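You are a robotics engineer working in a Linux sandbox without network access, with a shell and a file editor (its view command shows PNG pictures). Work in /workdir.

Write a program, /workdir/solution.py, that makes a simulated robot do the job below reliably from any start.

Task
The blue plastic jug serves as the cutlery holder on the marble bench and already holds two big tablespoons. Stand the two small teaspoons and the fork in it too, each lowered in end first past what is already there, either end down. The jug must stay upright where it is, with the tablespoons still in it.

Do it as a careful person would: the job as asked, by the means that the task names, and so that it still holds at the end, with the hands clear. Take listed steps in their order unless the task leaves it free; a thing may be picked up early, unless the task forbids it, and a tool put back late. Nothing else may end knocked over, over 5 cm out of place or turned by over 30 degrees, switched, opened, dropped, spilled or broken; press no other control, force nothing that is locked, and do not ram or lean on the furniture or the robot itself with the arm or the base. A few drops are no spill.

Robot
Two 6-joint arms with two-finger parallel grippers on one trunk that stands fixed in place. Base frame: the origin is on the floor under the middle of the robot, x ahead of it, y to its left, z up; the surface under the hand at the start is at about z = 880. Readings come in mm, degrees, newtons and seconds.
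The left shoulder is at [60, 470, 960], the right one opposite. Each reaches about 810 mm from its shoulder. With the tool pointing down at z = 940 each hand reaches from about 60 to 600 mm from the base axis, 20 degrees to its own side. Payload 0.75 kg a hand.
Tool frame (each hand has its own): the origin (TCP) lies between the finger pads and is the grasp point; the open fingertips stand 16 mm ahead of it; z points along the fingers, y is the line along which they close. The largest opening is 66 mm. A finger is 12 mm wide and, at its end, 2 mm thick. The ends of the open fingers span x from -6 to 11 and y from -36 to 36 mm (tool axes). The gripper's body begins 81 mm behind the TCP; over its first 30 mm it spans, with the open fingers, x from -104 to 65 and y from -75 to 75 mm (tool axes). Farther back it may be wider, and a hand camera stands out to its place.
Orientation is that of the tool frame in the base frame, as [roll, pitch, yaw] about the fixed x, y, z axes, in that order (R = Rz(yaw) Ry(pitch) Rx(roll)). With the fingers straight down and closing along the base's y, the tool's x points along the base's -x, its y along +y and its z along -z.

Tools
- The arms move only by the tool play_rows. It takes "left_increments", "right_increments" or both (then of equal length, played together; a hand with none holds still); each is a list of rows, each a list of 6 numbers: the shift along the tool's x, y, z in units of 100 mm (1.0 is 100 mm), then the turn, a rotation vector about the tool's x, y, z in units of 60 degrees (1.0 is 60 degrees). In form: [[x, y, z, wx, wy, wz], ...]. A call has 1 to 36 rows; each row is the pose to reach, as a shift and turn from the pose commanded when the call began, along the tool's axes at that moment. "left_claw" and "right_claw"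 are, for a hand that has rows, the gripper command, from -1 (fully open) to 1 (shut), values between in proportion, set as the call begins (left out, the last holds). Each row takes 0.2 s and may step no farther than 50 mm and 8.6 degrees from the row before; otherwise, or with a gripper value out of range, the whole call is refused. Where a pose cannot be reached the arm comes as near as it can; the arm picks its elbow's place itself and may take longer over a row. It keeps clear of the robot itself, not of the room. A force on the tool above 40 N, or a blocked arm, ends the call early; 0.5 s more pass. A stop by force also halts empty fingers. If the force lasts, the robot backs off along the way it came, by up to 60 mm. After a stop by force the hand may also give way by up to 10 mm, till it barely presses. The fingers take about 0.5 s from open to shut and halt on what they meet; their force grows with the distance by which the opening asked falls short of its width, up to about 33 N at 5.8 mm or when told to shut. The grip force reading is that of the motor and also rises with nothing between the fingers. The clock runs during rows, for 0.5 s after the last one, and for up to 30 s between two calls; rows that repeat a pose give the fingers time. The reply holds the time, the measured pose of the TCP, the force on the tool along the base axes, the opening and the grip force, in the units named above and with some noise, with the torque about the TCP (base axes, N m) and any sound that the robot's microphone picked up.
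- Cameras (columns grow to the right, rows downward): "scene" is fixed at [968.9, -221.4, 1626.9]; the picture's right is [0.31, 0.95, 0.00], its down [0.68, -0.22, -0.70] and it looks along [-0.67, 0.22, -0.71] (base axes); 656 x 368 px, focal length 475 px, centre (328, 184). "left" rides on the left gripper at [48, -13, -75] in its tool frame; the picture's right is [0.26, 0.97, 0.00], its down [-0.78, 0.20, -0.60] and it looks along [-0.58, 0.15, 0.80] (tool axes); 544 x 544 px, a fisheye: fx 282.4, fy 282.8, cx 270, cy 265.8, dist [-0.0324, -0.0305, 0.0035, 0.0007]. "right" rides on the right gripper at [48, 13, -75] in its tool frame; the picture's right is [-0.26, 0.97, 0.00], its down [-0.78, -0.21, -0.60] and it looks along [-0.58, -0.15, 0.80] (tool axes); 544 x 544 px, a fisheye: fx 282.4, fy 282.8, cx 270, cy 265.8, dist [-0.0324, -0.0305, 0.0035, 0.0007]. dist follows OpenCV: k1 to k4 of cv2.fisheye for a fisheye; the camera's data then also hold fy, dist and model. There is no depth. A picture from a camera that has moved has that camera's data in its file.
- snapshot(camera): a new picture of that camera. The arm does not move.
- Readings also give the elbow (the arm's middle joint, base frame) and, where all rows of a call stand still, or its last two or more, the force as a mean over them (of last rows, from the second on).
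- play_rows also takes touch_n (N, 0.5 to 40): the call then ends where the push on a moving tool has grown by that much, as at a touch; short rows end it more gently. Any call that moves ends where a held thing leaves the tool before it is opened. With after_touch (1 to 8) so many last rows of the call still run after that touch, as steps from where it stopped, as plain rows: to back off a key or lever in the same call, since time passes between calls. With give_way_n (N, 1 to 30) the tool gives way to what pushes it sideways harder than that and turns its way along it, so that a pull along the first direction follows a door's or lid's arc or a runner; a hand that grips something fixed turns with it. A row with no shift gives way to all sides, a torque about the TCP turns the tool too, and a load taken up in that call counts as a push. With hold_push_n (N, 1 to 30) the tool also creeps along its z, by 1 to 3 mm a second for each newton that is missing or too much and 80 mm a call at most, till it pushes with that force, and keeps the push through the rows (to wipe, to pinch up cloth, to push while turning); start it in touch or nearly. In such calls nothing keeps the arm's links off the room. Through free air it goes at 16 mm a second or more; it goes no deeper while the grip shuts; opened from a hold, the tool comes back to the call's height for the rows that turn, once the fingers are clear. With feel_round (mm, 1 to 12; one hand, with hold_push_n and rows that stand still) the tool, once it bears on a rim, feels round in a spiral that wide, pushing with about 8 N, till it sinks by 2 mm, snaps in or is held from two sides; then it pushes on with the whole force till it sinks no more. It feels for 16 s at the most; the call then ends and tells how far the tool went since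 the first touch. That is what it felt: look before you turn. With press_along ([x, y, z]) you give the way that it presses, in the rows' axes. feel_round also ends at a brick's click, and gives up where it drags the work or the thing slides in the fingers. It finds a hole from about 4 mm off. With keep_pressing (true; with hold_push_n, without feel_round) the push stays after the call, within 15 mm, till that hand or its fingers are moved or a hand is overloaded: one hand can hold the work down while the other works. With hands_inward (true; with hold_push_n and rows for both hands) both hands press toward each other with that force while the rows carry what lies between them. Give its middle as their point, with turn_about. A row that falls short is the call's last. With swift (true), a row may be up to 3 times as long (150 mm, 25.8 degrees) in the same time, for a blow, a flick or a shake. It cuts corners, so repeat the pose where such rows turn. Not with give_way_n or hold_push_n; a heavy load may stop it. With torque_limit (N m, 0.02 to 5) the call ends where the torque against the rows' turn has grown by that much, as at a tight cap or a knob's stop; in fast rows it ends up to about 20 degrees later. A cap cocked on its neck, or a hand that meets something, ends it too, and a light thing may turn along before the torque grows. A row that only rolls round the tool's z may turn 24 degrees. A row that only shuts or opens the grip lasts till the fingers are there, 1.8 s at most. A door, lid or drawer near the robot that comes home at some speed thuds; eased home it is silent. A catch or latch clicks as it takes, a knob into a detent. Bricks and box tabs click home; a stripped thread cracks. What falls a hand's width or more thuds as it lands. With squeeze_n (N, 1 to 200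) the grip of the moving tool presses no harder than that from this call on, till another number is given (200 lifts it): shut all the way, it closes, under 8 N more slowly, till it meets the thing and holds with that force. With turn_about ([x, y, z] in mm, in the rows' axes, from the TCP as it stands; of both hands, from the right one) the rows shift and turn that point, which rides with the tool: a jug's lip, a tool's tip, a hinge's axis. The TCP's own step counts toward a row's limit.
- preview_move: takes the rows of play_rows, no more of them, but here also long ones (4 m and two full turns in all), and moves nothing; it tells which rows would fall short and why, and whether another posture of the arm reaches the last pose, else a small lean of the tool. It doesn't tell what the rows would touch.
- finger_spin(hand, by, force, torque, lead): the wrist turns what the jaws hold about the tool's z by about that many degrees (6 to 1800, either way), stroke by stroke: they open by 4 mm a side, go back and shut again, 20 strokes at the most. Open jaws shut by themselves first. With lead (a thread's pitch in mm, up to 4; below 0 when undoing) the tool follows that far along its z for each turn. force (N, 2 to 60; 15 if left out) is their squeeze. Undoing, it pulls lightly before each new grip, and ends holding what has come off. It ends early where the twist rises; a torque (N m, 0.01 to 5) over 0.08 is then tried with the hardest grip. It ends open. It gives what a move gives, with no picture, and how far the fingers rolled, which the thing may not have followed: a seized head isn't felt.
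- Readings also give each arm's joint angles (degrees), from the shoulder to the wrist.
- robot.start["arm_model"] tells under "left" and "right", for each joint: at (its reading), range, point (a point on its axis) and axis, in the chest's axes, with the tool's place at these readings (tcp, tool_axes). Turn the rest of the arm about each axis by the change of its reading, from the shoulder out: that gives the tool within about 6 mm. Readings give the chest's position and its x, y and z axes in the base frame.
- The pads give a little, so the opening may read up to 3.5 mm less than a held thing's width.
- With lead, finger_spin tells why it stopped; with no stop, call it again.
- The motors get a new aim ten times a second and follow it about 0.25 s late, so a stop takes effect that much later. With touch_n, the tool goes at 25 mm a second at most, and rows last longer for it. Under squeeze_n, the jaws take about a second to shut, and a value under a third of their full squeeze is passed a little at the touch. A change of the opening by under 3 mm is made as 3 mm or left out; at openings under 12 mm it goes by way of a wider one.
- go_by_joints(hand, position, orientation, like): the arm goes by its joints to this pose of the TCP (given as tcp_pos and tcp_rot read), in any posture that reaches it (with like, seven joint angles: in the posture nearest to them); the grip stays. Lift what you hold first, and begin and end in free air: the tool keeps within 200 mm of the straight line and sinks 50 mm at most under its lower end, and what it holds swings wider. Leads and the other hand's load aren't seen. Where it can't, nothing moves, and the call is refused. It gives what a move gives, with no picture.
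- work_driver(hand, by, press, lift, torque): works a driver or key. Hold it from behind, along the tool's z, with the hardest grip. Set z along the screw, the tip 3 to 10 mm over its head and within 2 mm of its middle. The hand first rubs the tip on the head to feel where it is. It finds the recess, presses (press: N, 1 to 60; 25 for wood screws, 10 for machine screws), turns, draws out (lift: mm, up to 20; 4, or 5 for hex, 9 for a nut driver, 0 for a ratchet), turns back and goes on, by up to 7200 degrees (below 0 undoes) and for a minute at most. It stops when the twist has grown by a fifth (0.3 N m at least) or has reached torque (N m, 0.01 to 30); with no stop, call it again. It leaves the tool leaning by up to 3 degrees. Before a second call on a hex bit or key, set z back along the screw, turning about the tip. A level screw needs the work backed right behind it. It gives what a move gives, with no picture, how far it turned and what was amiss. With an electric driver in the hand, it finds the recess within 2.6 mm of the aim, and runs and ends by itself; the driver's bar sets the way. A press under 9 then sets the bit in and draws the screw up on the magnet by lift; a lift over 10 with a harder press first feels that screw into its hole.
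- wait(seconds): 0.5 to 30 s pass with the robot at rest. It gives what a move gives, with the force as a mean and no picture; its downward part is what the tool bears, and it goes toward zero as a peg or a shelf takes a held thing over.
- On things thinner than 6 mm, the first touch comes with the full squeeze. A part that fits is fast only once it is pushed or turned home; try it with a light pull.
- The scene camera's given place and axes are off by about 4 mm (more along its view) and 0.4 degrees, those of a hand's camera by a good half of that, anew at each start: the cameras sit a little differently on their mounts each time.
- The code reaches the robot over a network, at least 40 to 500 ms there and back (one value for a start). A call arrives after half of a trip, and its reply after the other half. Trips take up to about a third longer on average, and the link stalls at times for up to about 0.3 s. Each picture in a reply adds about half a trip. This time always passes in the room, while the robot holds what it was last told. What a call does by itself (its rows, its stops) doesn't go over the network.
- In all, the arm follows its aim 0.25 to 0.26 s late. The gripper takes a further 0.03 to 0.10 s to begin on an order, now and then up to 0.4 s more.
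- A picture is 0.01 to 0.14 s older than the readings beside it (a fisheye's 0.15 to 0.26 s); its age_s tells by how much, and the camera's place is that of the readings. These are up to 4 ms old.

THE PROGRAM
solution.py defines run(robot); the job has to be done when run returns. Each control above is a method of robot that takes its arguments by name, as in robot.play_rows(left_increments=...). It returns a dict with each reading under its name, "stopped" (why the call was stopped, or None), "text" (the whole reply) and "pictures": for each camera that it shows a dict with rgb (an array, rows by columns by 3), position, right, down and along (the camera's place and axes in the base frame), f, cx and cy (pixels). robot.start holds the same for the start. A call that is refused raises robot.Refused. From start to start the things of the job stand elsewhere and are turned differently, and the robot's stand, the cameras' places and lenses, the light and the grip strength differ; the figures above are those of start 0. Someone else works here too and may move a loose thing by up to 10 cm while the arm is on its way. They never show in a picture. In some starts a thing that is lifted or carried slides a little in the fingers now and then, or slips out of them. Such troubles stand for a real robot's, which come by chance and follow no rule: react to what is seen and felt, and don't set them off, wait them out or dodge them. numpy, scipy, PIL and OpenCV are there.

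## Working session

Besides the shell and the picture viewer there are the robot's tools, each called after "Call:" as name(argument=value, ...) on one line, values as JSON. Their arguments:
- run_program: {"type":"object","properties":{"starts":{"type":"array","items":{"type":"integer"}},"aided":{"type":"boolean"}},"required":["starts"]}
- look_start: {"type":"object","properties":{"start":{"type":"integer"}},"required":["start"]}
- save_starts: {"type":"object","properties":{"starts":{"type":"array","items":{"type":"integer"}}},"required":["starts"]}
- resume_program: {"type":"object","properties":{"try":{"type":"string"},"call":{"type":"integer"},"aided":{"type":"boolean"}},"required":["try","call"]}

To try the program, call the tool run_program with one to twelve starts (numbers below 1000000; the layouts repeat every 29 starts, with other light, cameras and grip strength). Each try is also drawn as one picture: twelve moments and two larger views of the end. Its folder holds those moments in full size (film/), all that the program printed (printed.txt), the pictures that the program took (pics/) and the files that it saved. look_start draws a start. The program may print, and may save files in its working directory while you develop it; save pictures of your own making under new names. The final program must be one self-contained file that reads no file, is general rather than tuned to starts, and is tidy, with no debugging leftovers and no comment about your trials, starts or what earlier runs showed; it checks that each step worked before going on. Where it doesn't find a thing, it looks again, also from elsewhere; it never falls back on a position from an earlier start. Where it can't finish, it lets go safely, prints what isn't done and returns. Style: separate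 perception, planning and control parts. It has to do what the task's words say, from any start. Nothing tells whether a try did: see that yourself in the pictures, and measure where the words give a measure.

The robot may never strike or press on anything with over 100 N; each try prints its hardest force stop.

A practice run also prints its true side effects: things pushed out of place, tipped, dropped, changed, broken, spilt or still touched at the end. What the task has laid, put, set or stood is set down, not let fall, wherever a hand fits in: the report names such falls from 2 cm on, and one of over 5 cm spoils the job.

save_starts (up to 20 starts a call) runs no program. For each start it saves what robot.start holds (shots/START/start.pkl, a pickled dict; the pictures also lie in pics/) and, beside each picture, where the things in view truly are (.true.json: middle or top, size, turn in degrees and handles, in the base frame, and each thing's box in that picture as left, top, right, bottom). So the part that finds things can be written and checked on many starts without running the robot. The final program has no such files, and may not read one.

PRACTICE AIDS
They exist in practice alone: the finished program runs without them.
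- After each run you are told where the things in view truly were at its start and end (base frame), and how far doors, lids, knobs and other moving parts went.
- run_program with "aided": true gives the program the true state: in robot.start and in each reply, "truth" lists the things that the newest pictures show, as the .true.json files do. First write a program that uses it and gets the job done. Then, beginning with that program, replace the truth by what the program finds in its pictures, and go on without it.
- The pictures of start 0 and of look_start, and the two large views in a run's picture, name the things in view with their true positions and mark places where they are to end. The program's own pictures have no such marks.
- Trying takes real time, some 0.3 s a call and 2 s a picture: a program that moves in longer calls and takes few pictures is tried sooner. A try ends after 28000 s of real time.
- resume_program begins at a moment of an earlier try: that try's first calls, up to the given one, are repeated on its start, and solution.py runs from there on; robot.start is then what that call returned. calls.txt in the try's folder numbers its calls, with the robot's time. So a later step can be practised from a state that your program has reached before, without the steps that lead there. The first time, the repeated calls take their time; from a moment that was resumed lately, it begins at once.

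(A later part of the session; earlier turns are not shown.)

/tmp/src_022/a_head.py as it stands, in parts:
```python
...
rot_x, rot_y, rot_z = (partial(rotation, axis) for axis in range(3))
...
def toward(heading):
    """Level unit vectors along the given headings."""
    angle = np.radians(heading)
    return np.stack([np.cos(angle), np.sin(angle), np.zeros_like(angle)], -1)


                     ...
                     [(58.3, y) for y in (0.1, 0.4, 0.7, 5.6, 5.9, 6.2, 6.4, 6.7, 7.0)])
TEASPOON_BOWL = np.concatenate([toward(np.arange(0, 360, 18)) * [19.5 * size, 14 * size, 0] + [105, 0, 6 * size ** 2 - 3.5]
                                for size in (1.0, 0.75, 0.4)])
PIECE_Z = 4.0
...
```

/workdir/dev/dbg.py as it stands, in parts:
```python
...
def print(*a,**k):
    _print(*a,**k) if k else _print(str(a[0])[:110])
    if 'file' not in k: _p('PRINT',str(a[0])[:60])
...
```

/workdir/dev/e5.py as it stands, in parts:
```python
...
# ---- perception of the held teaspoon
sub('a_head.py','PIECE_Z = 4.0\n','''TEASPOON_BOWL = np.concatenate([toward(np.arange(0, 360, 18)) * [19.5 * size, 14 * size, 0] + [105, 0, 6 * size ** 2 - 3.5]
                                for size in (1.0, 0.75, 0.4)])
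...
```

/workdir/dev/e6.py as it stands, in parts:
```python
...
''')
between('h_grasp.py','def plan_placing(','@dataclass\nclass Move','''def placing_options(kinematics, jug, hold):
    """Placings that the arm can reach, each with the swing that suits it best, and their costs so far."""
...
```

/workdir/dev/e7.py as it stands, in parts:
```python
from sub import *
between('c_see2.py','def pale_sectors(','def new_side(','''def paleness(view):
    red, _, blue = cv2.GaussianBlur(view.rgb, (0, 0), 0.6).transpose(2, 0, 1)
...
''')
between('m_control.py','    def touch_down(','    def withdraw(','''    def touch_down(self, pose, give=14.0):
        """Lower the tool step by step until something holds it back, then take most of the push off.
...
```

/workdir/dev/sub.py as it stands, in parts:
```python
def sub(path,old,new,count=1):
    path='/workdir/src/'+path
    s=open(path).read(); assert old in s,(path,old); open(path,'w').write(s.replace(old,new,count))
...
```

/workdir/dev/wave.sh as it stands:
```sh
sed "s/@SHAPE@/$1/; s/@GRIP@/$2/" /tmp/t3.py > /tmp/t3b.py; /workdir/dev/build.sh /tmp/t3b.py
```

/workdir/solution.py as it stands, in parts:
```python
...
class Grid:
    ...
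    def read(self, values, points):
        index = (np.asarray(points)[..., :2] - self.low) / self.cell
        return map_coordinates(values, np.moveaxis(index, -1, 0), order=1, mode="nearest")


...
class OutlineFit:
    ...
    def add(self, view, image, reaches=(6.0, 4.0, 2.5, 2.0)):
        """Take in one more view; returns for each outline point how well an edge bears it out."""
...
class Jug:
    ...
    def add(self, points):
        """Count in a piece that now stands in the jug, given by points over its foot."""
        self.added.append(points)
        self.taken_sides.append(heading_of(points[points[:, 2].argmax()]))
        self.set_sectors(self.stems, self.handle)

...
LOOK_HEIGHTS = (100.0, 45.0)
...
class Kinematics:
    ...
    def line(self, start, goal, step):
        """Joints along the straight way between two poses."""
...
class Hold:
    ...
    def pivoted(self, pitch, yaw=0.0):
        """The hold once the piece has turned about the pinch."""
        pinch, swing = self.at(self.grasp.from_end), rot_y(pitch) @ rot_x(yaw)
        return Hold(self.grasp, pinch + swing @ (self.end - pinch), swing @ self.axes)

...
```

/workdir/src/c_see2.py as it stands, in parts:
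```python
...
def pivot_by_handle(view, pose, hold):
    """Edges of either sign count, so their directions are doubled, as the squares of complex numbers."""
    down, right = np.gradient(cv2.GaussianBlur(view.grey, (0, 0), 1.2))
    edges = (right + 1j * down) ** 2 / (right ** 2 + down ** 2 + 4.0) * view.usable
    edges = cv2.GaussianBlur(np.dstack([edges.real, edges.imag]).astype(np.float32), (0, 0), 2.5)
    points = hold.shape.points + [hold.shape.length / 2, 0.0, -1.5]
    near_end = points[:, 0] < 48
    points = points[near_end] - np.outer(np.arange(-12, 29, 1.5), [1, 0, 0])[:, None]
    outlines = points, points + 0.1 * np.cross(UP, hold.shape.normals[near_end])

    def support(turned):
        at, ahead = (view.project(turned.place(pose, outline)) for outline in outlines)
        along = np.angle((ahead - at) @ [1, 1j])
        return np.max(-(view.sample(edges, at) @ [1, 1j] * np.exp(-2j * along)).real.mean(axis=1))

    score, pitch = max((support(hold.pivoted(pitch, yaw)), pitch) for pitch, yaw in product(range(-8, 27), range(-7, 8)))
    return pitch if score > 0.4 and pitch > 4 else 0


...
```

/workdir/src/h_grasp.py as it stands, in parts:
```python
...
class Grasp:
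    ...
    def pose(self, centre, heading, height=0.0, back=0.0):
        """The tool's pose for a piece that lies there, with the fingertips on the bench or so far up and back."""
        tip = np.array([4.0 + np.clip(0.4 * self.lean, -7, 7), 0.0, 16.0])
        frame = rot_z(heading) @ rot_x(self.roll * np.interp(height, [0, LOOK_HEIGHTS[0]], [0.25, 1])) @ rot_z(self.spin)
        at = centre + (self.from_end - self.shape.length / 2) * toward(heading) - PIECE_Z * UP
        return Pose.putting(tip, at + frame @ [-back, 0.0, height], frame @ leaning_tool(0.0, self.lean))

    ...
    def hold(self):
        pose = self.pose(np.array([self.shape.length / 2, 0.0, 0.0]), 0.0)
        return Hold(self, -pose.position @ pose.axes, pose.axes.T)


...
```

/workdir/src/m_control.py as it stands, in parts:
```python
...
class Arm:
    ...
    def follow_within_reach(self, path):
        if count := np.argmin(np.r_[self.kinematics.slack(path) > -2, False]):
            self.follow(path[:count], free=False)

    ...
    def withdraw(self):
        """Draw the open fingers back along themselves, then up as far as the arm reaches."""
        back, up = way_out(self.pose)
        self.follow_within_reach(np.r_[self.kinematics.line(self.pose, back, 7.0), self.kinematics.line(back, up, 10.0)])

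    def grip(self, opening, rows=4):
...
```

```bash
cd /workdir; cat src/p_job.py
```

```text
# ----------------------------------------------------------------------------------------------
# The job
# ----------------------------------------------------------------------------------------------

class Job:
    MAX_MOVES = 24

    def __init__(self, robot):
        self.robot = robot
        self.arms = {hand: Arm(robot, hand) for hand in ("left", "right")}
        self.room = Room()
        self.missing = Counter({TEASPOON: 2, FORK: 1})
        self.searched_out = set()
        self.hints = []
        self.parked = set()
        self.taken_from = None
        self.spent_spots = []
        self.failures = Counter()

    # Looking

    def park(self, *hands):
        for hand in set(hands or self.arms) - self.parked:
            arm = self.arms[hand]
            arm.go(arm.rest_joints, self.room)
            self.parked.add(hand)

    def use(self, hand):
        """The arm to work with, once the other one is out of its way."""
        self.park(*(set(self.arms) - {hand}))
        self.parked.discard(hand)
        return self.arms[hand]

    def look(self, plan):
        """A view from whichever arm has the better plan for it, or None if neither has one."""
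        plans = [(found[0] + 0.5 * (hand in self.parked), hand, found[1]) for hand, arm in self.arms.items()
                 if (found := plan(replace(arm.body, opening=FULL_OPENING), self.room, arm.joints))]
        if not plans:
            return None
        _, hand, joints = min(plans, key=lambda found: found[0])
        arm = self.use(hand)
        arm.go(joints, self.room)
        if arm.body.opening < FULL_OPENING:
            arm.grip(FULL_OPENING)
        view = arm.look()
        self.room.take_in(view)
        return view

    def look_at_scene(self):
        """Find the jug, the bare bench and likely pieces with the fixed camera."""
        self.park()
        view = View(self.robot.snapshot(camera="scene")["pictures"]["scene"])
        self.room.note_jug(find_jug(view))
        self.room.take_in(view)
        self.hints = [piece for piece in find_pieces(view, *REACHED_AREA) if self.room.may_hold(piece)]

    def look_into_jug(self):
        """Find the rim, and the sectors that the handle and the cutlery take up."""
        for sideways_cost in (1.0, 0.1):
            view = self.room.jug and self.look(partial(plan_jug_look, sideways_cost=sideways_cost))
            rim = view and fit_rim(view, self.room.jug.rim, 120)
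            if rim:
                self.room.note_jug(np.r_[rim.centre[:2], BENCH_Z])
                jug = self.room.jug
                if not jug.added:
                    jug.set_sectors(stem_sectors(view, rim), handle_sectors(view, rim))
                jug.occupied = occupied_sectors(view, rim)
                return
            self.look_at_scene()
            for target in self.room.sweep():
                if self.room.jug is None and (view := self.look(partial(plan_bench_look, target=target))):
                    self.room.note_jug(find_jug(view))
        raise Setback("the jug's rim was not found")

    def look_for(self, shape, target, slants=(0.0, 170.0)):
        """Look for a shape round a place, from above and then from the side, where the glare falls elsewhere."""
        for slant in slants:
            view = self.look(partial(plan_bench_look, target=target, slant=slant))
            seen = [] if view is None else find_pieces(view, target - 210, target + 210)
            seen = [piece for piece in seen if piece.score > SURE_SCORE and self.room.may_hold(piece)]
            self.room.note_pieces(seen, target)
            if seen := [piece for piece in seen if piece.shape is shape]:
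                return min(seen, key=lambda piece: level_distance(piece.centre, target))
        return None

    def search(self, shape, everywhere):
        """A piece of this shape, just seen from close by; None if there is none."""
        known = [piece.centre for piece in self.room.pieces if piece.shape is shape]
        hinted = [hint.centre for hint in self.hints if hint.shape is shape and hint.score > 0.35][:3]
        places = known + hinted + (self.room.sweep() if everywhere else [])
        for index, target in enumerate(places):
            if any(level_distance(target, earlier) < 40 for earlier in places[:index]):
                continue
            piece = self.look_for(shape, target) if index < len(known + hinted) else self.look_for(shape, target, [0])
            if piece and level_distance(piece.centre, target) > 110:
                piece = self.look_for(shape, piece.centre)
            if piece:
                return piece
        return None

    def next_piece(self):
        """The piece to work on, teaspoons first; None once a last look finds the bench clear of them."""
        for shape in self.missing:
            if self.missing[shape] > 0 and shape not in self.searched_out:
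                if piece := self.search(shape, everywhere=True):
                    return piece
                self.searched_out.add(shape)
        self.look_at_scene()
        self.hints = [hint for hint in self.hints if hint.score > 0.4]
        return next(filter(None, (self.search(shape, everywhere=False) for shape in self.missing)), None)

    # Handling

    def take(self, arm, piece, grasp):
        """Come down on the piece, correcting by the hand's camera, pinch it and lift it."""
        arm.grip(GRASP_OPENING, rows=1)
        above = grasp.look_pose(piece.centre, piece.heading, LOOK_HEIGHTS[0])
        arm.go(arm.kinematics.solve(above), self.room)
        score, fit = track_piece(arm.look(), piece, above.axes[:, 1])
        if score < 0.4 or level_distance(fit.centre, piece.centre) > 45:
            raise Setback(f"the {piece.shape.name} is not where it was")
        arm.slide(grasp.look_pose(fit.centre, fit.heading, LOOK_HEIGHTS[1]).untwisted(fit.twist), 16.0)
        score, fit = track_piece(arm.look(), fit.piece, above.axes[:, 1], fit)
        if score < 0.3 or np.abs(fit.twist).max() > 11:
            raise Setback(f"the {piece.shape.name} was lost from view")
        pose = grasp.pose(fit.centre, fit.heading).untwisted(fit.twist)
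        arm.come_down(pose)
        arm.touch_down(pose)
        if grasp.roll:
            arm.grip(ROLLED_OPENING)
            arm.touch_down(pose)
        self.room.note_pieces([], piece.centre, within=1.0)
        self.taken_from = fit.piece
        arm.pinch(grasp.hold())
        if not arm.holds():
            arm.let_go(GRASP_OPENING)
        arm.slide(pose.shifted(45 * UP), 8.0, free=False)
        arm.check_hold()

    def lay_down(self, arm, spot):
        """Set what the arm holds down on the bench and leave it."""
        pose = arm.body.hold.grasp.pose(spot.centre, spot.heading)
        arm.go(arm.kinematics.solve(pose.shifted(45 * UP)), self.room)
        arm.come_down(pose)
        arm.touch_down(pose)
        arm.let_go()
        self.room.note_pieces([spot], spot.centre, within=1.0)
        arm.slide(pose.shifted(60 * UP), free=False)

    def choose_placing(self, arm):
        placing = plan_placing(arm.body, self.room, arm.body.hold)
        if placing is None:
            raise Setback(f"there is no way into the jug for the {arm.body.hold.shape.name}")
        return placing

    def sight_rim(self, arm, entry):
        """The rim as the carrying hand sees it on its way to an entry posture."""
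        for sideways_cost, travel_cost in ((0.1, 1 / 15), (1.0, 1 / 100)):
            if look := plan_jug_look(arm.body, self.room, entry, sideways_cost, travel_cost):
                arm.go(look[1], self.room)
                view, expected = arm.look(), self.room.jug.rim
                if rim := fit_rim(view, expected, 30):
                    return rim
                if rim := fit_rim(view, expected, 130):
                    self.room.note_jug(np.r_[rim.centre[:2], BENCH_Z])
                    break
        raise Setback("the jug is not where it was")

    def carry_to_jug(self, arm):
        """Hang what the arm holds over the jug; returns its way in and the rim as this hand sees it."""
        body, placing = arm.body, self.choose_placing(arm)
        rim = self.sight_rim(arm, placing.joints(body, self.room.jug.rim, ENTRY_HEIGHT))
        arm.go(placing.joints(body, rim.centre, ENTRY_HEIGHT), self.room)
        arm.check_hold()
        if pivot := find_pivot(arm.look(), arm.pose, body.hold):
            body.hold = body.hold.pivoted(pivot)
            placing = self.choose_placing(arm)
            arm.go(placing.joints(body, rim.centre, ENTRY_HEIGHT), self.room)
        return placing, rim.piece

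    def lower_into_jug(self, arm, placing, rim):
        """Lower what the arm holds to the jug's floor, steering by the rim."""
        fit = OutlineFit(rim, DESCENT_SPREAD)
        for start, stop in zip(DESCENT_STOPS, DESCENT_STOPS[1:]):
            view = arm.look()
            fit.add(view, blue_excess(view), (24.0, 12.0, 6.0, 3.0, 2.0))
            heights = np.r_[np.linspace(start, stop, int((start - stop) / 8) + 2)[1:], 0.0]
            way = placing.joints(arm.body, fit.centre, heights, fit.twist)
            arm.follow(way[:-1])
            arm.check_hold()
        arm.touch_down(arm.kinematics.pose(way[-1]), give=10.0, push=2.0)
        arm.lean_over(placing.side)
        arm.check_hold()

    def stand_in_jug(self, arm):
        """Stand what the arm holds in the jug, and see that it leans on the wall there."""
        jug, shape = self.room.jug, arm.body.hold.shape
        placing, rim = self.carry_to_jug(arm)
        self.lower_into_jug(arm, placing, rim)
        arm.let_go()
        self.missing[shape] -= 1
        before = jug.occupied
        jug.add(placing.resting(shape, placing.side))
        arm.withdraw()
        self.look_into_jug()
        side = new_side(before, jug.occupied, placing.side)
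        if side is None:
            print(f"A {shape.name} was let go in the jug but does not show; looking for it round the jug.")
            self.look_for(shape, jug.foot)
            return
        if abs(wrap(side - placing.side)) > 15:
            jug.replace_last(placing.resting(shape, side))
        print(f"A {shape.name} stands in the jug.")

    def empty_hands(self):
        """Lay what may still be held on a free spot near where it was taken from."""
        for hand, arm in self.arms.items():
            if arm.body.hold is not None:
                holder = arm.body, arm.body.hold.grasp
                spot = plan_spot(self.room, self.taken_from, holder, holder, [])
                self.lay_down(self.use(hand), spot[1] if spot else self.taken_from)

    def work_on(self, piece):
        bodies = {hand: arm.body for hand, arm in self.arms.items()}
        move = plan_move(bodies, self.room, piece, self.spent_spots, self.failures)
        if move is None:
            raise Setback(f"the {piece.shape.name} cannot be taken where it lies")
        arm = self.use(move.hand)
        self.failures[approach(move.hand, move.grasp)] += 1
        self.take(arm, piece, move.grasp)
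        if move.spot is None:
            self.stand_in_jug(arm)
            self.spent_spots, self.failures = [], Counter()
        else:
            self.lay_down(arm, move.spot)
            self.spent_spots.append(move.spot)
            self.failures[approach(move.hand, move.grasp)] -= 1

    def work(self):
        self.room.note_jug(find_jug(View(self.robot.start["pictures"]["scene"])))
        for arm in self.arms.values():
            arm.rear_up()
        troubled = True
        for _ in range(self.MAX_MOVES):
            try:
                if troubled:
                    self.empty_hands()
                    self.look_at_scene()
                    self.look_into_jug()
                    troubled = False
                piece = self.next_piece()
                if piece is None:
                    break
                self.work_on(piece)
            except Setback as setback:
                print(f"Setback: {setback}.")
                troubled = True

    def finish(self):
        """Leave the hands empty and clear, and say what is not done."""
        for step in (self.empty_hands, self.park):
            try:
                step()
            except Setback as setback:
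                print(f"Setback: {setback}.")
        undone = [f"{count} {shape.name}" for shape, count in self.missing.items() if count > 0]
        print("Not seen to stand in the jug: " + " and ".join(undone) + "." if undone else "All three are in the jug.")


def run(robot):
    job = Job(robot)
    try:
        job.work()
    finally:
        job.finish()
```

```bash
cd /workdir; python3 - <<'E'
import sys
sys.path.insert(0,'/workdir/dev')
from sub import *
sub('a_head.py','''TEASPOON_BOWL = np.concatenate([toward(np.arange(0, 360, 18)) * [19.5 * size, 14 * size, 0] + [105, 0, 6 * size ** 2 - 3.5]
                                for size in (1.0, 0.75, 0.4)])''','''TEASPOON_BOWL = np.concatenate([toward(np.arange(0, 360, 18)) * [19.5 * size, 14 * size, 0]
                                + [105, 0, 6 * size ** 2 - 3.5] for size in (1.0, 0.75, 0.4)])''')
sub('c_see2.py','''    score, pitch = max((support(hold.pivoted(pitch, yaw)), pitch) for pitch, yaw in product(range(-8, 27), range(-7, 8)))
''','''    score, pitch = max((support(hold.pivoted(pitch, yaw)), pitch)
                       for pitch, yaw in product(range(-8, 27), range(-7, 8)))
''')
sub('h_grasp.py','''        frame = rot_z(heading) @ rot_x(self.roll * np.interp(height, [0, LOOK_HEIGHTS[0]], [0.25, 1])) @ rot_z(self.spin)
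''','''        roll = self.roll * np.interp(height, [0, LOOK_HEIGHTS[0]], [0.25, 1])
        frame = rot_z(heading) @ rot_x(roll) @ rot_z(self.spin)
''')
sub('m_control.py','''        self.follow_within_reach(np.r_[self.kinematics.line(self.pose, back, 7.0), self.kinematics.line(back, up, 10.0)])
''','''        line = self.kinematics.line
        self.follow_within_reach(np.r_[line(self.pose, back, 7.0), line(back, up, 10.0)])
''')
E
awk 'length>120 {print FILENAME": "FNR": "length}' src/*.py; dev/build.sh; python3 -m pyflakes solution.py 2>&1 | head; 
python3 - <<'E'
import re,ast
src=open('/workdir/solution.py').read()
t=ast.parse(src)
names=set()
for n in ast.walk(t):
    if isinstance(n,(ast.FunctionDef,ast.ClassDef)): names.add(n.name)
for n in t.body:
    if isinstance(n,ast.Assign):
        for x in n.targets:
            for y in ast.walk(x):
                if isinstance(y,ast.Name): names.add(y.id)
    if isinstance(n,(ast.Import,ast.ImportFrom)):
        for a in n.names: names.add(a.asname or a.name)
for nm in sorted(names):
    if len(re.findall(r'\b'+re.escape(nm)+r'\b',src))<2: print('unused',nm)
E
cat dev/dbg.py; cat dev/sum.py
```

```text
1758 solution.py
python3.13: No module named pyflakes


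# ---- development wrappers (never part of the final file) ----
import pickle, time, traceback
np.set_printoptions(suppress=True, precision=1, linewidth=220)
_L=[]; _F=open('trace.txt','w'); _T={'truth':None,'t':0}
def _p(*a):
    print(f"[{_T['t']:5.0f}]",*a,file=_F,flush=True)
class _Robot:
    def __init__(s,r): s.r=r; s.start=r.start; s.Refused=r.Refused; s.n=0
    def __getattr__(s,k):
        def f(**kw):
            o=getattr(s.r,k)(**kw); s.n+=1; _T['t']=o.get('time_s',_T['t'])
            if o.get('truth') is not None: _T['truth']=o['truth']
            x=[(a,o[a]) for a in o if 'sound' in a or 'heard' in a or 'micro' in a]
            if x or o.get('stopped'): _p('  call',s.n,k,'STOP',str(o.get('stopped'))[:90],x)
            if k=='snapshot':
                c=kw['camera']; a=_J.arms.get(c)
                _L.append(dict(n=s.n,cam=c,pic=o['pictures'][c],pose=(a.pose.position,a.pose.axes) if a else None,width=a.width if a else None,q=a.joints if a else None,truth=o.get('truth'),tag=traceback.extract_stack()[-3].name))
            return o
        return f
def _near(p):
    T=[t for t in _T['truth'] or [] if t['name'] in('teaspoon','fork')]
    return min(T,key=lambda t:np.linalg.norm(np.array(t['centre'])-p),default=None)
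def _wrap(owner,name,show):
    g=globals(); f=g[name] if owner is None else getattr(owner,name)
    def w(*a,**k):
        t=time.process_time(); r=f(*a,**k); m=show(r,*a,**k)
        if m is not None: _p(name,m,f'({time.process_time()-t:.1f}s)' if time.process_time()-t>2 else '')
        return r
    if owner is None: g[name]=w
    else: setattr(owner,name,w)
_ps=lambda p:f'{p.shape.name[0]}({p.centre[0]:.0f},{p.centre[1]:.0f},{wrap(p.heading):.0f}){p.score:.2f}'
_wrap(None,'find_pieces',lambda r,*a:f'#{len(_L)-1} '+' '.join(map(_ps,r[:4])))
_wrap(None,'track_piece',lambda r,*a:('mid ' if len(a)>3 else '')+f'#{len(_L)-1} {r[0]:.2f} {r[1] and r[1].state}')
_wrap(None,'fit_rim',lambda r,v,near,reach:f'#{len(_L)-1} {r and (r.centre,r.centre-near,r.twist)}')
_wrap(None,'plan_move',lambda r,*a,**k:r and f'{r.hand} c{r.cost:.1f} from{r.grasp.from_end:.0f} lean{r.grasp.lean} spin{r.grasp.spin} roll{r.grasp.roll} '+(_ps(r.spot) if r.spot else ''))
_wrap(Jug,'set_sectors',lambda r,s,a,b:None if a.all() else f'stems {SECTORS[a].astype(int).tolist()[::2]} handle {SECTORS[b]}')
def _held(arm,tag):
    h=arm.body.hold
    if _T['truth'] is None or h is None: return
    if traceback.extract_stack()[-3].name=='lay_down': return
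    if traceback.extract_stack()[-3].name=='lower_into_jug' and arm.pose.place(h.foot[None])[0,2]-884>16: return
    _J.robot.snapshot(camera=arm.hand); _L[-1]['tag']=tag; _L[-1]['grasp']=(h.shape.name,h.grasp.from_end,h.grasp.lean,h.grasp.spin,h.grasp.roll)
    c=arm.pose.place(h.at([h.shape.solid_length/2]))[0]; d=arm.pose.axes@h.axes[:,0]; t=_near(c)
    A=arm.pose.axes@h.axes; J=[x['top'] for x in _T['truth'] if x['name']=='jug']
    _p(f'   held #{len(_L)-1} w',arm.width,'model',c,'true-model',t and np.array(t['centre'])-c,t and f"dyaw{wrap(t['yaw']-heading_of(-A[:,1])):.0f} dtilt{t['tilt']-np.degrees(np.arccos(A[2,2])):.0f} {t['foot_top_z']}",'jug',J and J[0][:2])
def _grip(r,arm,opening,rows=4):
    return f'{arm.hand} {opening} -> {arm.width} F{arm.reading[arm.hand+"_gripper_force"]} at {arm.pose.position} {arm.reading[arm.hand+"_ft_force"]} q{arm.joints.round()}' if rows>4 else None
_wrap(Arm,'grip',_grip)
_wrap(None,'new_side',lambda r,*a:f'{r}')
_td=Arm.touch_down; _pl=Arm._play; _S=[]; _R=[]
def _play(arm,aims):
    _pl(arm,aims); r=arm.reading; h=arm.hand
    _R.append(dict(t=_T['t'],who=[f.name for f in traceback.extract_stack()[-7:-1]],aim=arm.aim.copy(),q=arm.joints,p=arm.pose.position,F=r[h+'_ft_force'],T=r[h+'_wrist_torque'],h=h,lag=arm.lag.copy(),pa=arm.kinematics.pose(arm.aim).position))
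    _S.append((arm.pose.position.copy(),arm.reading[arm.hand+'_ft_force'][2]))
Arm._play=_play
def _touch(arm,pose,**k):
    _S[:]=[(arm.pose.position.copy(),arm.reading[arm.hand+'_ft_force'][2])]
    try: _td(arm,pose,**k)
    finally:
        z=np.array([p[2] for p,_ in _S])-pose.position[2]
        _p('touch_down err',arm.pose.position-pose.position,f'from {_S[0][0]-pose.position}')
        _p('  steps',' '.join(f'{a:.1f}' for a in -np.diff(z)),'| F',' '.join(f'{f:.0f}' for _,f in _S))
Arm.touch_down=_touch
_wrap(None,'find_pivot',lambda r,*a:f'#{len(_L)-1} {r}')
_oa=OutlineFit.add
def _add(s,view,im,*a):
    r=_oa(s,view,im,*a)
    if traceback.extract_stack()[-2].name=='lower_into_jug': _p(f'  rim #{len(_L)-1}',s.centre,s.twist,f'{np.nansum(r):.0f}/{np.isfinite(r).sum()}')
    return r
OutlineFit.add=_add
_ch=Arm.check_hold
def _check(arm): _held(arm,'check'); _ch(arm)
Arm.check_hold=_check
_rs=Placing.resting
def _rest(s,sh,side): _p('placed',s.foot,'side',side,'swing',s.swing,f'c{s.cost:.1f}'); return _rs(s,sh,side)
Placing.resting=_rest
_print=print
def print(*a,**k):
    _print(*a,**k) if k else _print(str(a[0])[:110])
    if 'file' not in k: _p('PRINT',str(a[0])[:60])
def run(robot):
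    global _J
    _J=Job(_Robot(robot))
    try: _J.work()
    finally:
        _J.finish()
        _p('calls',_J.robot.n); pickle.dump(_L,open('log.pkl','wb')); pickle.dump(_R,open('steps.pkl','wb'))

def _injug():
    T=_T['truth'] or []; J=[x['top'] for x in T if x['name']=='jug']
    if not J: return
    for t in T:
        d=np.array(t.get('centre',[0,0,0]))-J[0]
        if t['name'] in('teaspoon','fork','tablespoon') and np.hypot(*d[:2])<110:
            _p('   in jug',t['name'],f"r{np.hypot(*d[:2]):.0f} side{heading_of(d)%360:.0f} z{t['centre'][2]:.0f} {t['foot_top_z']} tilt{t['tilt']}")
_wrap(Job,'look_into_jug',lambda r,s:_injug())
import sys,re,glob
for d in sorted(glob.glob(f'/workdir/runs/{sys.argv[1]}_*'),key=lambda d:int(d.split('start')[1])):
    L=open(d+'/trace.txt').read().replace('[ ','[').split('\n'); out=[]; blocks=[]; prev=False; held=None
    for l in L:
        if 'in jug' in l:
            if not prev: blocks.append([])
            m=re.search(r'in jug (\w+) r(\d+) side(\d+) z(\d+) \[(\d+)\.0, (\d+)',l); blocks[-1].append((m[1],*map(int,m.groups()[1:])))
        prev='in jug' in l
        if 'held #' in l: held=l
        if 'find_pivot' in l: piv=l.split()[-1]
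        if 'plan_move' in l: piv=''
        if 'touch_down err' in l: err=float(re.search(r'err \[([^\]]*)\]',l)[1].split()[2])
        if 'placed' in l and '4.' in l and held:
            m=re.search(r'dyaw(\S+) dtilt(\S+) \[(\d+)',held); f=[float(x) for x in re.search(r'placed \[([^\]]*)\]',l)[1].split()]
            out.append(f"r{(f[0]**2+f[1]**2)**.5:.0f} p{piv} "+(f"dt{m[2]} z{int(m[3])-884}" if m else '?')+f" e{err:.0f}"); held=None
        if 'Setback' in l: out.append('!'+l.split('Setback: ')[1][4:40])
        if 'heard' in l: out.append('SOUND '+l.split('heard')[1][3:20])
    print(d.split('start')[1],'|'.join(out))
    if blocks:
        import math
        xy=lambda b:(b[1]*math.cos(math.radians(b[2])),b[1]*math.sin(math.radians(b[2])))
        T=lambda B:sorted([b for b in B if b[0]=='tablespoon'],key=lambda b:b[3])
        print('    end:',' '.join(f'{b[0][0]}{b[3]}' for b in blocks[-1] if b[0]!='tablespoon'),'T moved',[round(math.dist(xy(a),xy(b))) for a,b in zip(T(blocks[0]),T(blocks[-1]))],L[-2].strip())
```

Call:
run_program(starts=[109,110,111,112,113,114,115,116,117,118], aided=false)

```text
start 109: the program ran to its end; ended at 467 s after 261 calls; force stops 0; side effects: none; picture: runs/035_start109/film.png
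truly, at the start (base frame, mm): teaspoon middle [364.0, 281.0, 883.0], turned 153.0 degrees; teaspoon middle [510.0, 298.0, 883.0], turned -2.0 degrees; fork middle [404.0, -227.0, 884.0], turned -49.0 degrees; tablespoon middle [390.0, 36.0, 971.0], turned -141.0 degrees; measuring jug middle [399.0, 51.0, 945.0], turned -132.0 degrees; tablespoon middle [406.0, 41.0, 964.0], turned 150.0 degrees; tea glass middle [544.0, 0.0, 924.0], turned 90.0 degrees; arak glass middle [544.0, 80.0, 921.0], turned 90.0 degrees; coffee cup middle [544.0, 180.0, 906.0], turned 90.0 degrees; clay dish middle [564.0, -138.0, 899.0], turned 90.0 degrees; dough ball middle [670.0, 325.0, 909.0], turned 90.0 degrees; dough ball middle [670.0, 400.0, 909.0], turned 90.0 degrees; dough board middle [670.0, 400.0, 886.0], turned -90.0 degrees
truly, at the end (base frame, mm): teaspoon middle [423.0, 45.0, 941.0], turned 58.0 degrees; jug top [416.0, 75.0, 884.0], turned -129.0 degrees; teaspoon middle [444.0, 99.0, 945.0], turned 127.0 degrees; fork middle [408.0, 119.0, 978.0], turned -177.0 degrees; pomegranate half middle [623.0, -515.0, 916.0], turned 90.0 degrees; lemon half middle [623.0, -420.0, 911.0], turned 90.0 degrees; orange half middle [623.0, -325.0, 915.0], turned 90.0 degrees
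truly, parts that move: left bowl cupboard door turns from 0 (shut) to 100 (open) degrees: 0 at the start, 0 to 0 on the way, 0 at the end
A teaspoon stands in the jug.
A teaspoon stands in the jug.
A fork stands in the jug.
All three are in the jug.

start 110: the program ran to its end; ended at 485 s after 323 calls; force stops 0; side effects: none; picture: runs/035_start110/film.png
truly, at the start (base frame, mm): teaspoon middle [394.0, 289.0, 883.0], turned -9.0 degrees; teaspoon middle [462.0, 163.0, 883.0], turned 90.0 degrees; fork middle [543.0, -182.0, 884.0], turned 22.0 degrees; tablespoon middle [428.0, 26.0, 964.0], turned 39.0 degrees; tablespoon middle [430.0, 42.0, 971.0], turned 108.0 degrees; measuring jug middle [440.0, 29.0, 945.0], turned 117.0 degrees; tea glass middle [690.0, -21.0, 924.0], turned 90.0 degrees; arak glass middle [690.0, 59.0, 921.0], turned 90.0 degrees
truly, at the end (base frame, mm): teaspoon middle [459.0, -29.0, 945.0], turned 24.0 degrees; jug top [451.0, 7.0, 884.0], turned 117.0 degrees; teaspoon middle [489.0, 2.0, 945.0], turned 79.0 degrees; fork middle [479.0, 34.0, 976.0], turned 128.0 degrees
truly, parts that move: left bowl cupboard door turns from 0 (shut) to 100 (open) degrees: 0 at the start, 0 to 0 on the way, 0 at the end
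A teaspoon stands in the jug.
A teaspoon stands in the jug.
A fork stands in the jug.
All three are in the jug.

start 111: the program ran to its end; ended at 382 s after 254 calls; force stops 0; side effects: none; picture: runs/035_start111/film.png
truly, at the start (base frame, mm): teaspoon middle [316.0, 415.0, 883.0], turned -169.0 degrees; teaspoon middle [506.0, 335.0, 883.0], turned -89.0 degrees; fork middle [381.0, -181.0, 884.0], turned 89.0 degrees; pomegranate half middle [623.0, -465.0, 916.0], turned 90.0 degrees; lemon half middle [623.0, -370.0, 911.0], turned 90.0 degrees; tablespoon middle [448.0, 124.0, 971.0], turned 84.0 degrees; tablespoon middle [440.0, 110.0, 964.0], turned 15.0 degrees; measuring jug middle [453.0, 108.0, 945.0], turned 94.0 degrees; orange half middle [623.0, -275.0, 915.0], turned 90.0 degrees; fruit board middle [670.0, -370.0, 888.0], turned -90.0 degrees; coffee cup middle [558.0, 230.0, 906.0], turned 90.0 degrees; pomegranate half middle [717.0, -465.0, 916.0], turned 90.0 degrees; lemon half middle [717.0, -370.0, 911.0], turned 90.0 degrees; arak glass middle [558.0, 130.0, 921.0], turned 90.0 degrees; drinking glass middle [740.0, -584.0, 933.0], turned 90.0 degrees; soup bowl middle [670.0, -720.0, 911.0], turned 90.0 degrees
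truly, at the end (base frame, mm): teaspoon middle [471.0, 49.0, 945.0], turned 50.0 degrees; jug top [454.0, 77.0, 884.0], turned 90.0 degrees; teaspoon middle [478.0, 66.0, 941.0], turned 106.0 degrees; fork middle [436.0, 37.0, 978.0], turned -15.0 degrees; pomegranate half middle [623.0, -465.0, 916.0], turned 90.0 degrees; lemon half middle [623.0, -370.0, 911.0], turned 90.0 degrees; coffee cup middle [558.0, 230.0, 906.0], turned 90.0 degrees
A teaspoon stands in the jug.
A teaspoon stands in the jug.
A fork stands in the jug.
All three are in the jug.

start 112: the program ran to its end; ended at 522 s after 317 calls; force stops 0; side effects: none; picture: runs/035_start112/film.png
truly, at the start (base frame, mm): teaspoon middle [283.0, 165.0, 883.0], turned 152.0 degrees; jug top [489.0, 20.0, 884.0], turned 175.0 degrees; teaspoon middle [479.0, 147.0, 883.0], turned 88.0 degrees; fork middle [362.0, -196.0, 884.0], turned -54.0 degrees; tablespoon middle [448.0, 20.0, 971.0], turned 166.0 degrees; tablespoon middle [461.0, 10.0, 964.0], turned 97.0 degrees; measuring jug middle [465.0, 22.0, 945.0], turned 175.0 degrees; coffee cup middle [613.0, 130.0, 906.0], turned 90.0 degrees; dough ball middle [620.0, 275.0, 909.0], turned 90.0 degrees; tea glass middle [613.0, -50.0, 924.0], turned 90.0 degrees; arak glass middle [613.0, 30.0, 921.0], turned 90.0 degrees; dough ball middle [620.0, 350.0, 909.0], turned 90.0 degrees; dough board middle [620.0, 350.0, 886.0], turned -90.0 degrees; clay dish middle [633.0, -188.0, 899.0], turned 90.0 degrees; dough ball middle [620.0, 425.0, 909.0], turned 90.0 degrees; orange half middle [573.0, -375.0, 915.0], turned 90.0 degrees
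truly, at the end (base frame, mm): teaspoon middle [529.0, 12.0, 945.0], turned 80.0 degrees; jug top [493.0, 17.0, 884.0], turned 171.0 degrees; teaspoon middle [500.0, -20.0, 946.0], turned 10.0 degrees; fork middle [518.0, 55.0, 979.0], turned 152.0 degrees; lemon half middle [573.0, -470.0, 911.0], turned 90.0 degrees; pomegranate half middle [573.0, -565.0, 916.0], turned 90.0 degrees; orange half middle [573.0, -375.0, 915.0], turned 90.0 degrees; dough ball middle [620.0, 425.0, 909.0], turned 90.0 degrees; fruit board middle [620.0, -470.0, 888.0], turned -90.0 degrees; dough ball middle [620.0, 350.0, 909.0], turned 90.0 degrees
A teaspoon stands in the jug.
Setback: the jug is not where it was.
A teaspoon stands in the jug.
A fork stands in the jug.
All three are in the jug.

start 113: the program ran to its end; ended at 323 s after 225 calls; force stops 0; side effects: none; picture: runs/035_start113/film.png
truly, at the start (base frame, mm): teaspoon middle [327.0, 375.0, 883.0], turned -178.0 degrees; teaspoon middle [494.0, 275.0, 883.0], turned 173.0 degrees; fork middle [453.0, -139.0, 884.0], turned 62.0 degrees; pomegranate half middle [623.0, -465.0, 916.0], turned 90.0 degrees; lemon half middle [623.0, -370.0, 911.0], turned 90.0 degrees; measuring jug middle [372.0, 178.0, 945.0], turned -69.0 degrees; tablespoon middle [384.0, 180.0, 964.0], turned -147.0 degrees; tablespoon middle [381.0, 164.0, 971.0], turned -78.0 degrees; orange half middle [623.0, -275.0, 915.0], turned 90.0 degrees; fruit board middle [670.0, -370.0, 888.0], turned -90.0 degrees; pomegranate half middle [717.0, -465.0, 916.0], turned 90.0 degrees; lemon half middle [717.0, -370.0, 911.0], turned 90.0 degrees; drinking glass middle [740.0, -584.0, 933.0], turned 90.0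 degrees; soup bowl middle [670.0, -720.0, 911.0], turned 90.0 degrees; orange half middle [717.0, -275.0, 915.0], turned 90.0 degrees; coffee cup middle [640.0, 279.0, 906.0], turned 90.0 degrees
truly, at the end (base frame, mm): teaspoon middle [376.0, 230.0, 942.0], turned 173.0 degrees; jug top [363.0, 204.0, 884.0], turned -71.0 degrees; teaspoon middle [336.0, 181.0, 945.0], turned -51.0 degrees; fork middle [400.0, 225.0, 978.0], turned 127.0 degrees; measuring jug middle [371.0, 181.0, 945.0], turned -71.0 degrees; tablespoon middle [382.0, 185.0, 964.0], turned 158.0 degrees; tablespoon middle [378.0, 167.0, 971.0], turned -62.0 degrees; pomegranate half middle [623.0, -465.0, 916.0], turned 90.0 degrees; lemon half middle [623.0, -370.0, 911.0], turned 90.0 degrees
A teaspoon stands in the jug.
A teaspoon stands in the jug.
A fork stands in the jug.
All three are in the jug.

start 114: the program ran to its end; ended at 517 s after 308 calls; force stops 0; side effects: bench spoon was pushed out of place; spoon was pushed out of place; picture: runs/035_start114/film.png
truly, at the start (base frame, mm): teaspoon middle [331.0, 198.0, 883.0], turned 54.0 degrees; teaspoon middle [553.0, 245.0, 883.0], turned 40.0 degrees; fork middle [494.0, -155.0, 884.0], turned 45.0 degrees; measuring jug middle [382.0, 18.0, 945.0], turned 6.0 degrees; tablespoon middle [384.0, 30.0, 964.0], turned -72.0 degrees; tablespoon middle [398.0, 23.0, 971.0], turned -3.0 degrees; tea glass middle [640.0, -39.0, 924.0], turned 90.0 degrees; arak glass middle [640.0, 41.0, 921.0], turned 90.0 degrees; coffee cup middle [640.0, 141.0, 906.0], turned 90.0 degrees; clay dish middle [660.0, -177.0, 899.0], turned 90.0 degrees
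truly, at the end (base frame, mm): jug top [361.0, 13.0, 884.0], turned 8.0 degrees; fork middle [366.0, 40.0, 969.0], turned 151.0 degrees; pomegranate half middle [623.0, -515.0, 916.0], turned 90.0 degrees; lemon half middle [623.0, -420.0, 911.0], turned 90.0 degrees; dough cloth middle [418.0, 792.0, 883.0], its own corners [[328.0, 871.0, 881.0], [328.0, 864.0, 883.0], [333.0, 865.0, 884.0], [339.0, 868.0, 886.0]], 27% lying open; orange half middle [623.0, -325.0, 915.0], turned 90.0 degrees
truly, parts that move: dough press ram slides from 0 (shut) to 86 (open) mm: -0 at the start, -0 to -0 on the way, -0 at the end; left bowl cupboard door turns from 0 (shut) to 100 (open) degrees: 0 at the start, 0 to 0 on the way, 0 at the end
A teaspoon stands in the jug.
A teaspoon stands in the jug.
A fork stands in the jug.
All three are in the jug.

start 115: the program ran to its end; ended at 410 s after 225 calls; force stops 0; side effects: none; picture: runs/035_start115/film.png
truly, at the start (base frame, mm): teaspoon middle [288.0, 285.0, 883.0], turned 162.0 degrees; teaspoon middle [391.0, 281.0, 883.0], turned 16.0 degrees; fork middle [312.0, -184.0, 884.0], turned -64.0 degrees; tablespoon middle [378.0, 29.0, 971.0], turned -95.0 degrees; measuring jug middle [374.0, 45.0, 945.0], turned -86.0 degrees; tablespoon middle [386.0, 44.0, 964.0], turned -164.0 degrees; tea glass middle [553.0, 0.0, 924.0], turned 90.0 degrees; arak glass middle [553.0, 80.0, 921.0], turned 90.0 degrees; clay dish middle [573.0, -138.0, 899.0], turned 90.0 degrees; coffee cup middle [553.0, 180.0, 906.0], turned 90.0 degrees; dough ball middle [620.0, 325.0, 909.0], turned 90.0 degrees; dough ball middle [620.0, 400.0, 909.0], turned 90.0 degrees; dough board middle [620.0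, 400.0, 886.0], turned -90.0 degrees; dough ball middle [620.0, 475.0, 909.0], turned 90.0 degrees
truly, at the end (base frame, mm): teaspoon middle [335.0, 58.0, 945.0], turned -63.0 degrees; jug top [371.0, 74.0, 884.0], turned -89.0 degrees; teaspoon middle [400.0, 93.0, 945.0], turned 128.0 degrees; fork middle [369.0, 119.0, 979.0], turned 177.0 degrees; pomegranate half middle [573.0, -515.0, 916.0], turned 90.0 degrees; lemon half middle [573.0, -420.0, 911.0], turned 90.0 degrees; orange half middle [573.0, -325.0, 915.0], turned 90.0 degrees; dough ball middle [620.0, 475.0, 909.0], turned 90.0 degrees; garlic clove middle [551.0, 647.0, 886.0], turned 154.0 degrees; dough ball middle [620.0, 400.0, 909.0], turned 90.0 degrees; fruit board middle [620.0, -420.0, 888.0], turned -90.0 degrees; dough cloth middle [369.0, 792.0, 883.0], its own corners [[278.0, 871.0, 881.0], [278.0, 864.0, 883.0], [283.0, 864.0, 884.0], [289.0, 868.0, 886.0]], 27% lying open; dough board middle [620.0, 400.0, 886.0], turned -90.0 degrees; garlic clove middle [552.0, 698.0, 886.0], turned 122.0 degrees
A teaspoon stands in the jug.
A teaspoon stands in the jug.
A fork stands in the jug.
All three are in the jug.

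start 116: the program ran to its end; ended at 373 s after 226 calls; force stops 0; side effects: bench spoon was pushed out of place; picture: runs/035_start116/film.png
truly, at the start (base frame, mm): teaspoon middle [385.0, 223.0, 883.0], turned -17.0 degrees; teaspoon middle [501.0, 239.0, 883.0], turned -164.0 degrees; fork middle [479.0, -293.0, 884.0], turned -13.0 degrees; measuring jug middle [530.0, 75.0, 945.0], turned -88.0 degrees; tablespoon middle [533.0, 58.0, 971.0], turned -98.0 degrees; tablespoon middle [542.0, 72.0, 964.0], turned -167.0 degrees; dough ball middle [670.0, 325.0, 909.0], turned 90.0 degrees; coffee cup middle [680.0, 180.0, 906.0], turned 90.0 degrees; dough ball middle [670.0, 400.0, 909.0], turned 90.0 degrees; dough board middle [670.0, 400.0, 886.0], turned -90.0 degrees; tea glass middle [680.0, 0.0, 924.0], turned 90.0 degrees; arak glass middle [680.0, 80.0, 921.0], turned 90.0 degrees
truly, at the end (base frame, mm): teaspoon middle [567.0, 98.0, 945.0], turned 73.0 degrees; jug top [533.0, 106.0, 884.0], turned -88.0 degrees; teaspoon middle [549.0, 111.0, 941.0], turned 95.0 degrees; fork middle [561.0, 145.0, 1004.0], turned 113.0 degrees; pomegranate half middle [623.0, -515.0, 916.0], turned 90.0 degrees; lemon half middle [623.0, -420.0, 911.0], turned 90.0 degrees; orange half middle [623.0, -325.0, 915.0], turned 90.0 degrees
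truly, parts that move: dough press ram slides from 0 (shut) to 86 (open) mm: -0 at the start, -0 to -0 on the way, -0 at the end
A teaspoon was let go in the jug but does not show; looking for it round the jug.
A teaspoon stands in the jug.
A fork stands in the jug.
All three are in the jug.

start 117: the program ran to its end; ended at 368 s after 227 calls; force stops 0; side effects: none; picture: runs/035_start117/film.png
truly, at the start (base frame, mm): teaspoon middle [385.0, 326.0, 883.0], turned -171.0 degrees; teaspoon middle [495.0, 314.0, 883.0], turned -18.0 degrees; fork middle [448.0, -110.0, 884.0], turned -108.0 degrees; tablespoon middle [474.0, 43.0, 971.0], turned -146.0 degrees; measuring jug middle [484.0, 56.0, 945.0], turned -137.0 degrees; tablespoon middle [490.0, 45.0, 964.0], turned 145.0 degrees; coffee cup middle [631.0, 180.0, 906.0], turned 90.0 degrees; tea glass middle [631.0, 0.0, 924.0], turned 90.0 degrees; arak glass middle [631.0, 80.0, 921.0], turned 90.0 degrees; dough ball middle [720.0, 325.0, 909.0], turned 90.0 degrees; dough ball middle [720.0, 400.0, 909.0], turned 90.0 degrees; dough board middle [720.0, 400.0, 886.0], turned -90.0 degrees; clay dish middle [651.0, -138.0, 899.0], turned 90.0 degrees; dough ball middle [720.0, 475.0, 909.0], turned 90.0 degrees
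truly, at the end (base frame, mm): teaspoon middle [500.0, 46.0, 942.0], turned 43.0 degrees; jug top [505.0, 73.0, 884.0], turned -137.0 degrees; teaspoon middle [515.0, 45.0, 939.0], turned 61.0 degrees; fork middle [550.0, 82.0, 979.0], turned 91.0 degrees
truly, parts that move: left bowl cupboard door turns from 0 (shut) to 100 (open) degrees: 0 at the start, 0 to 0 on the way, 0 at the end
A teaspoon stands in the jug.
A teaspoon stands in the jug.
A fork stands in the jug.
All three are in the jug.

start 118: the program ran to its end; ended at 490 s after 261 calls; force stops 0; side effects: none; picture: runs/035_start118/film.png
truly, at the start (base frame, mm): teaspoon middle [336.0, 291.0, 883.0], turned -121.0 degrees; teaspoon middle [520.0, 314.0, 883.0], turned -155.0 degrees; fork middle [352.0, -281.0, 884.0], turned 141.0 degrees; tablespoon middle [445.0, 95.0, 964.0], turned 22.0 degrees; measuring jug middle [458.0, 94.0, 945.0], turned 100.0 degrees; tablespoon middle [452.0, 110.0, 971.0], turned 91.0 degrees; tea glass middle [577.0, 0.0, 924.0], turned 90.0 degrees; coffee cup middle [577.0, 180.0, 906.0], turned 90.0 degrees; arak glass middle [577.0, 80.0, 921.0], turned 90.0 degrees; clay dish middle [597.0, -138.0, 899.0], turned 90.0 degrees; dough ball middle [670.0, 325.0, 909.0], turned 90.0 degrees; dough ball middle [670.0, 400.0, 909.0], turned 90.0 degrees; dough board middle [670.0, 400.0, 886.0], turned -90.0 degrees
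truly, at the end (base frame, mm): teaspoon middle [462.0, 29.0, 945.0], turned -31.0 degrees; jug top [463.0, 64.0, 884.0], turned 99.0 degrees; teaspoon middle [498.0, 51.0, 945.0], turned 74.0 degrees; fork middle [488.0, 32.0, 977.0], turned 44.0 degrees; pomegranate half middle [623.0, -515.0, 916.0], turned 90.0 degrees; lemon half middle [623.0, -420.0, 911.0], turned 90.0 degrees; orange half middle [623.0, -325.0, 915.0], turned 90.0 degrees
truly, parts that move: left bowl cupboard door turns from 0 (shut) to 100 (open) degrees: 0 at the start, 0 to 0 on the way, 0 at the end; dough press ram slides from 0 (shut) to 86 (open) mm: -0 at the start, -0 to -0 on the way, -0 at the end
A teaspoon stands in the jug.
A teaspoon stands in the jug.
A fork stands in the jug.
All three are in the jug.
```

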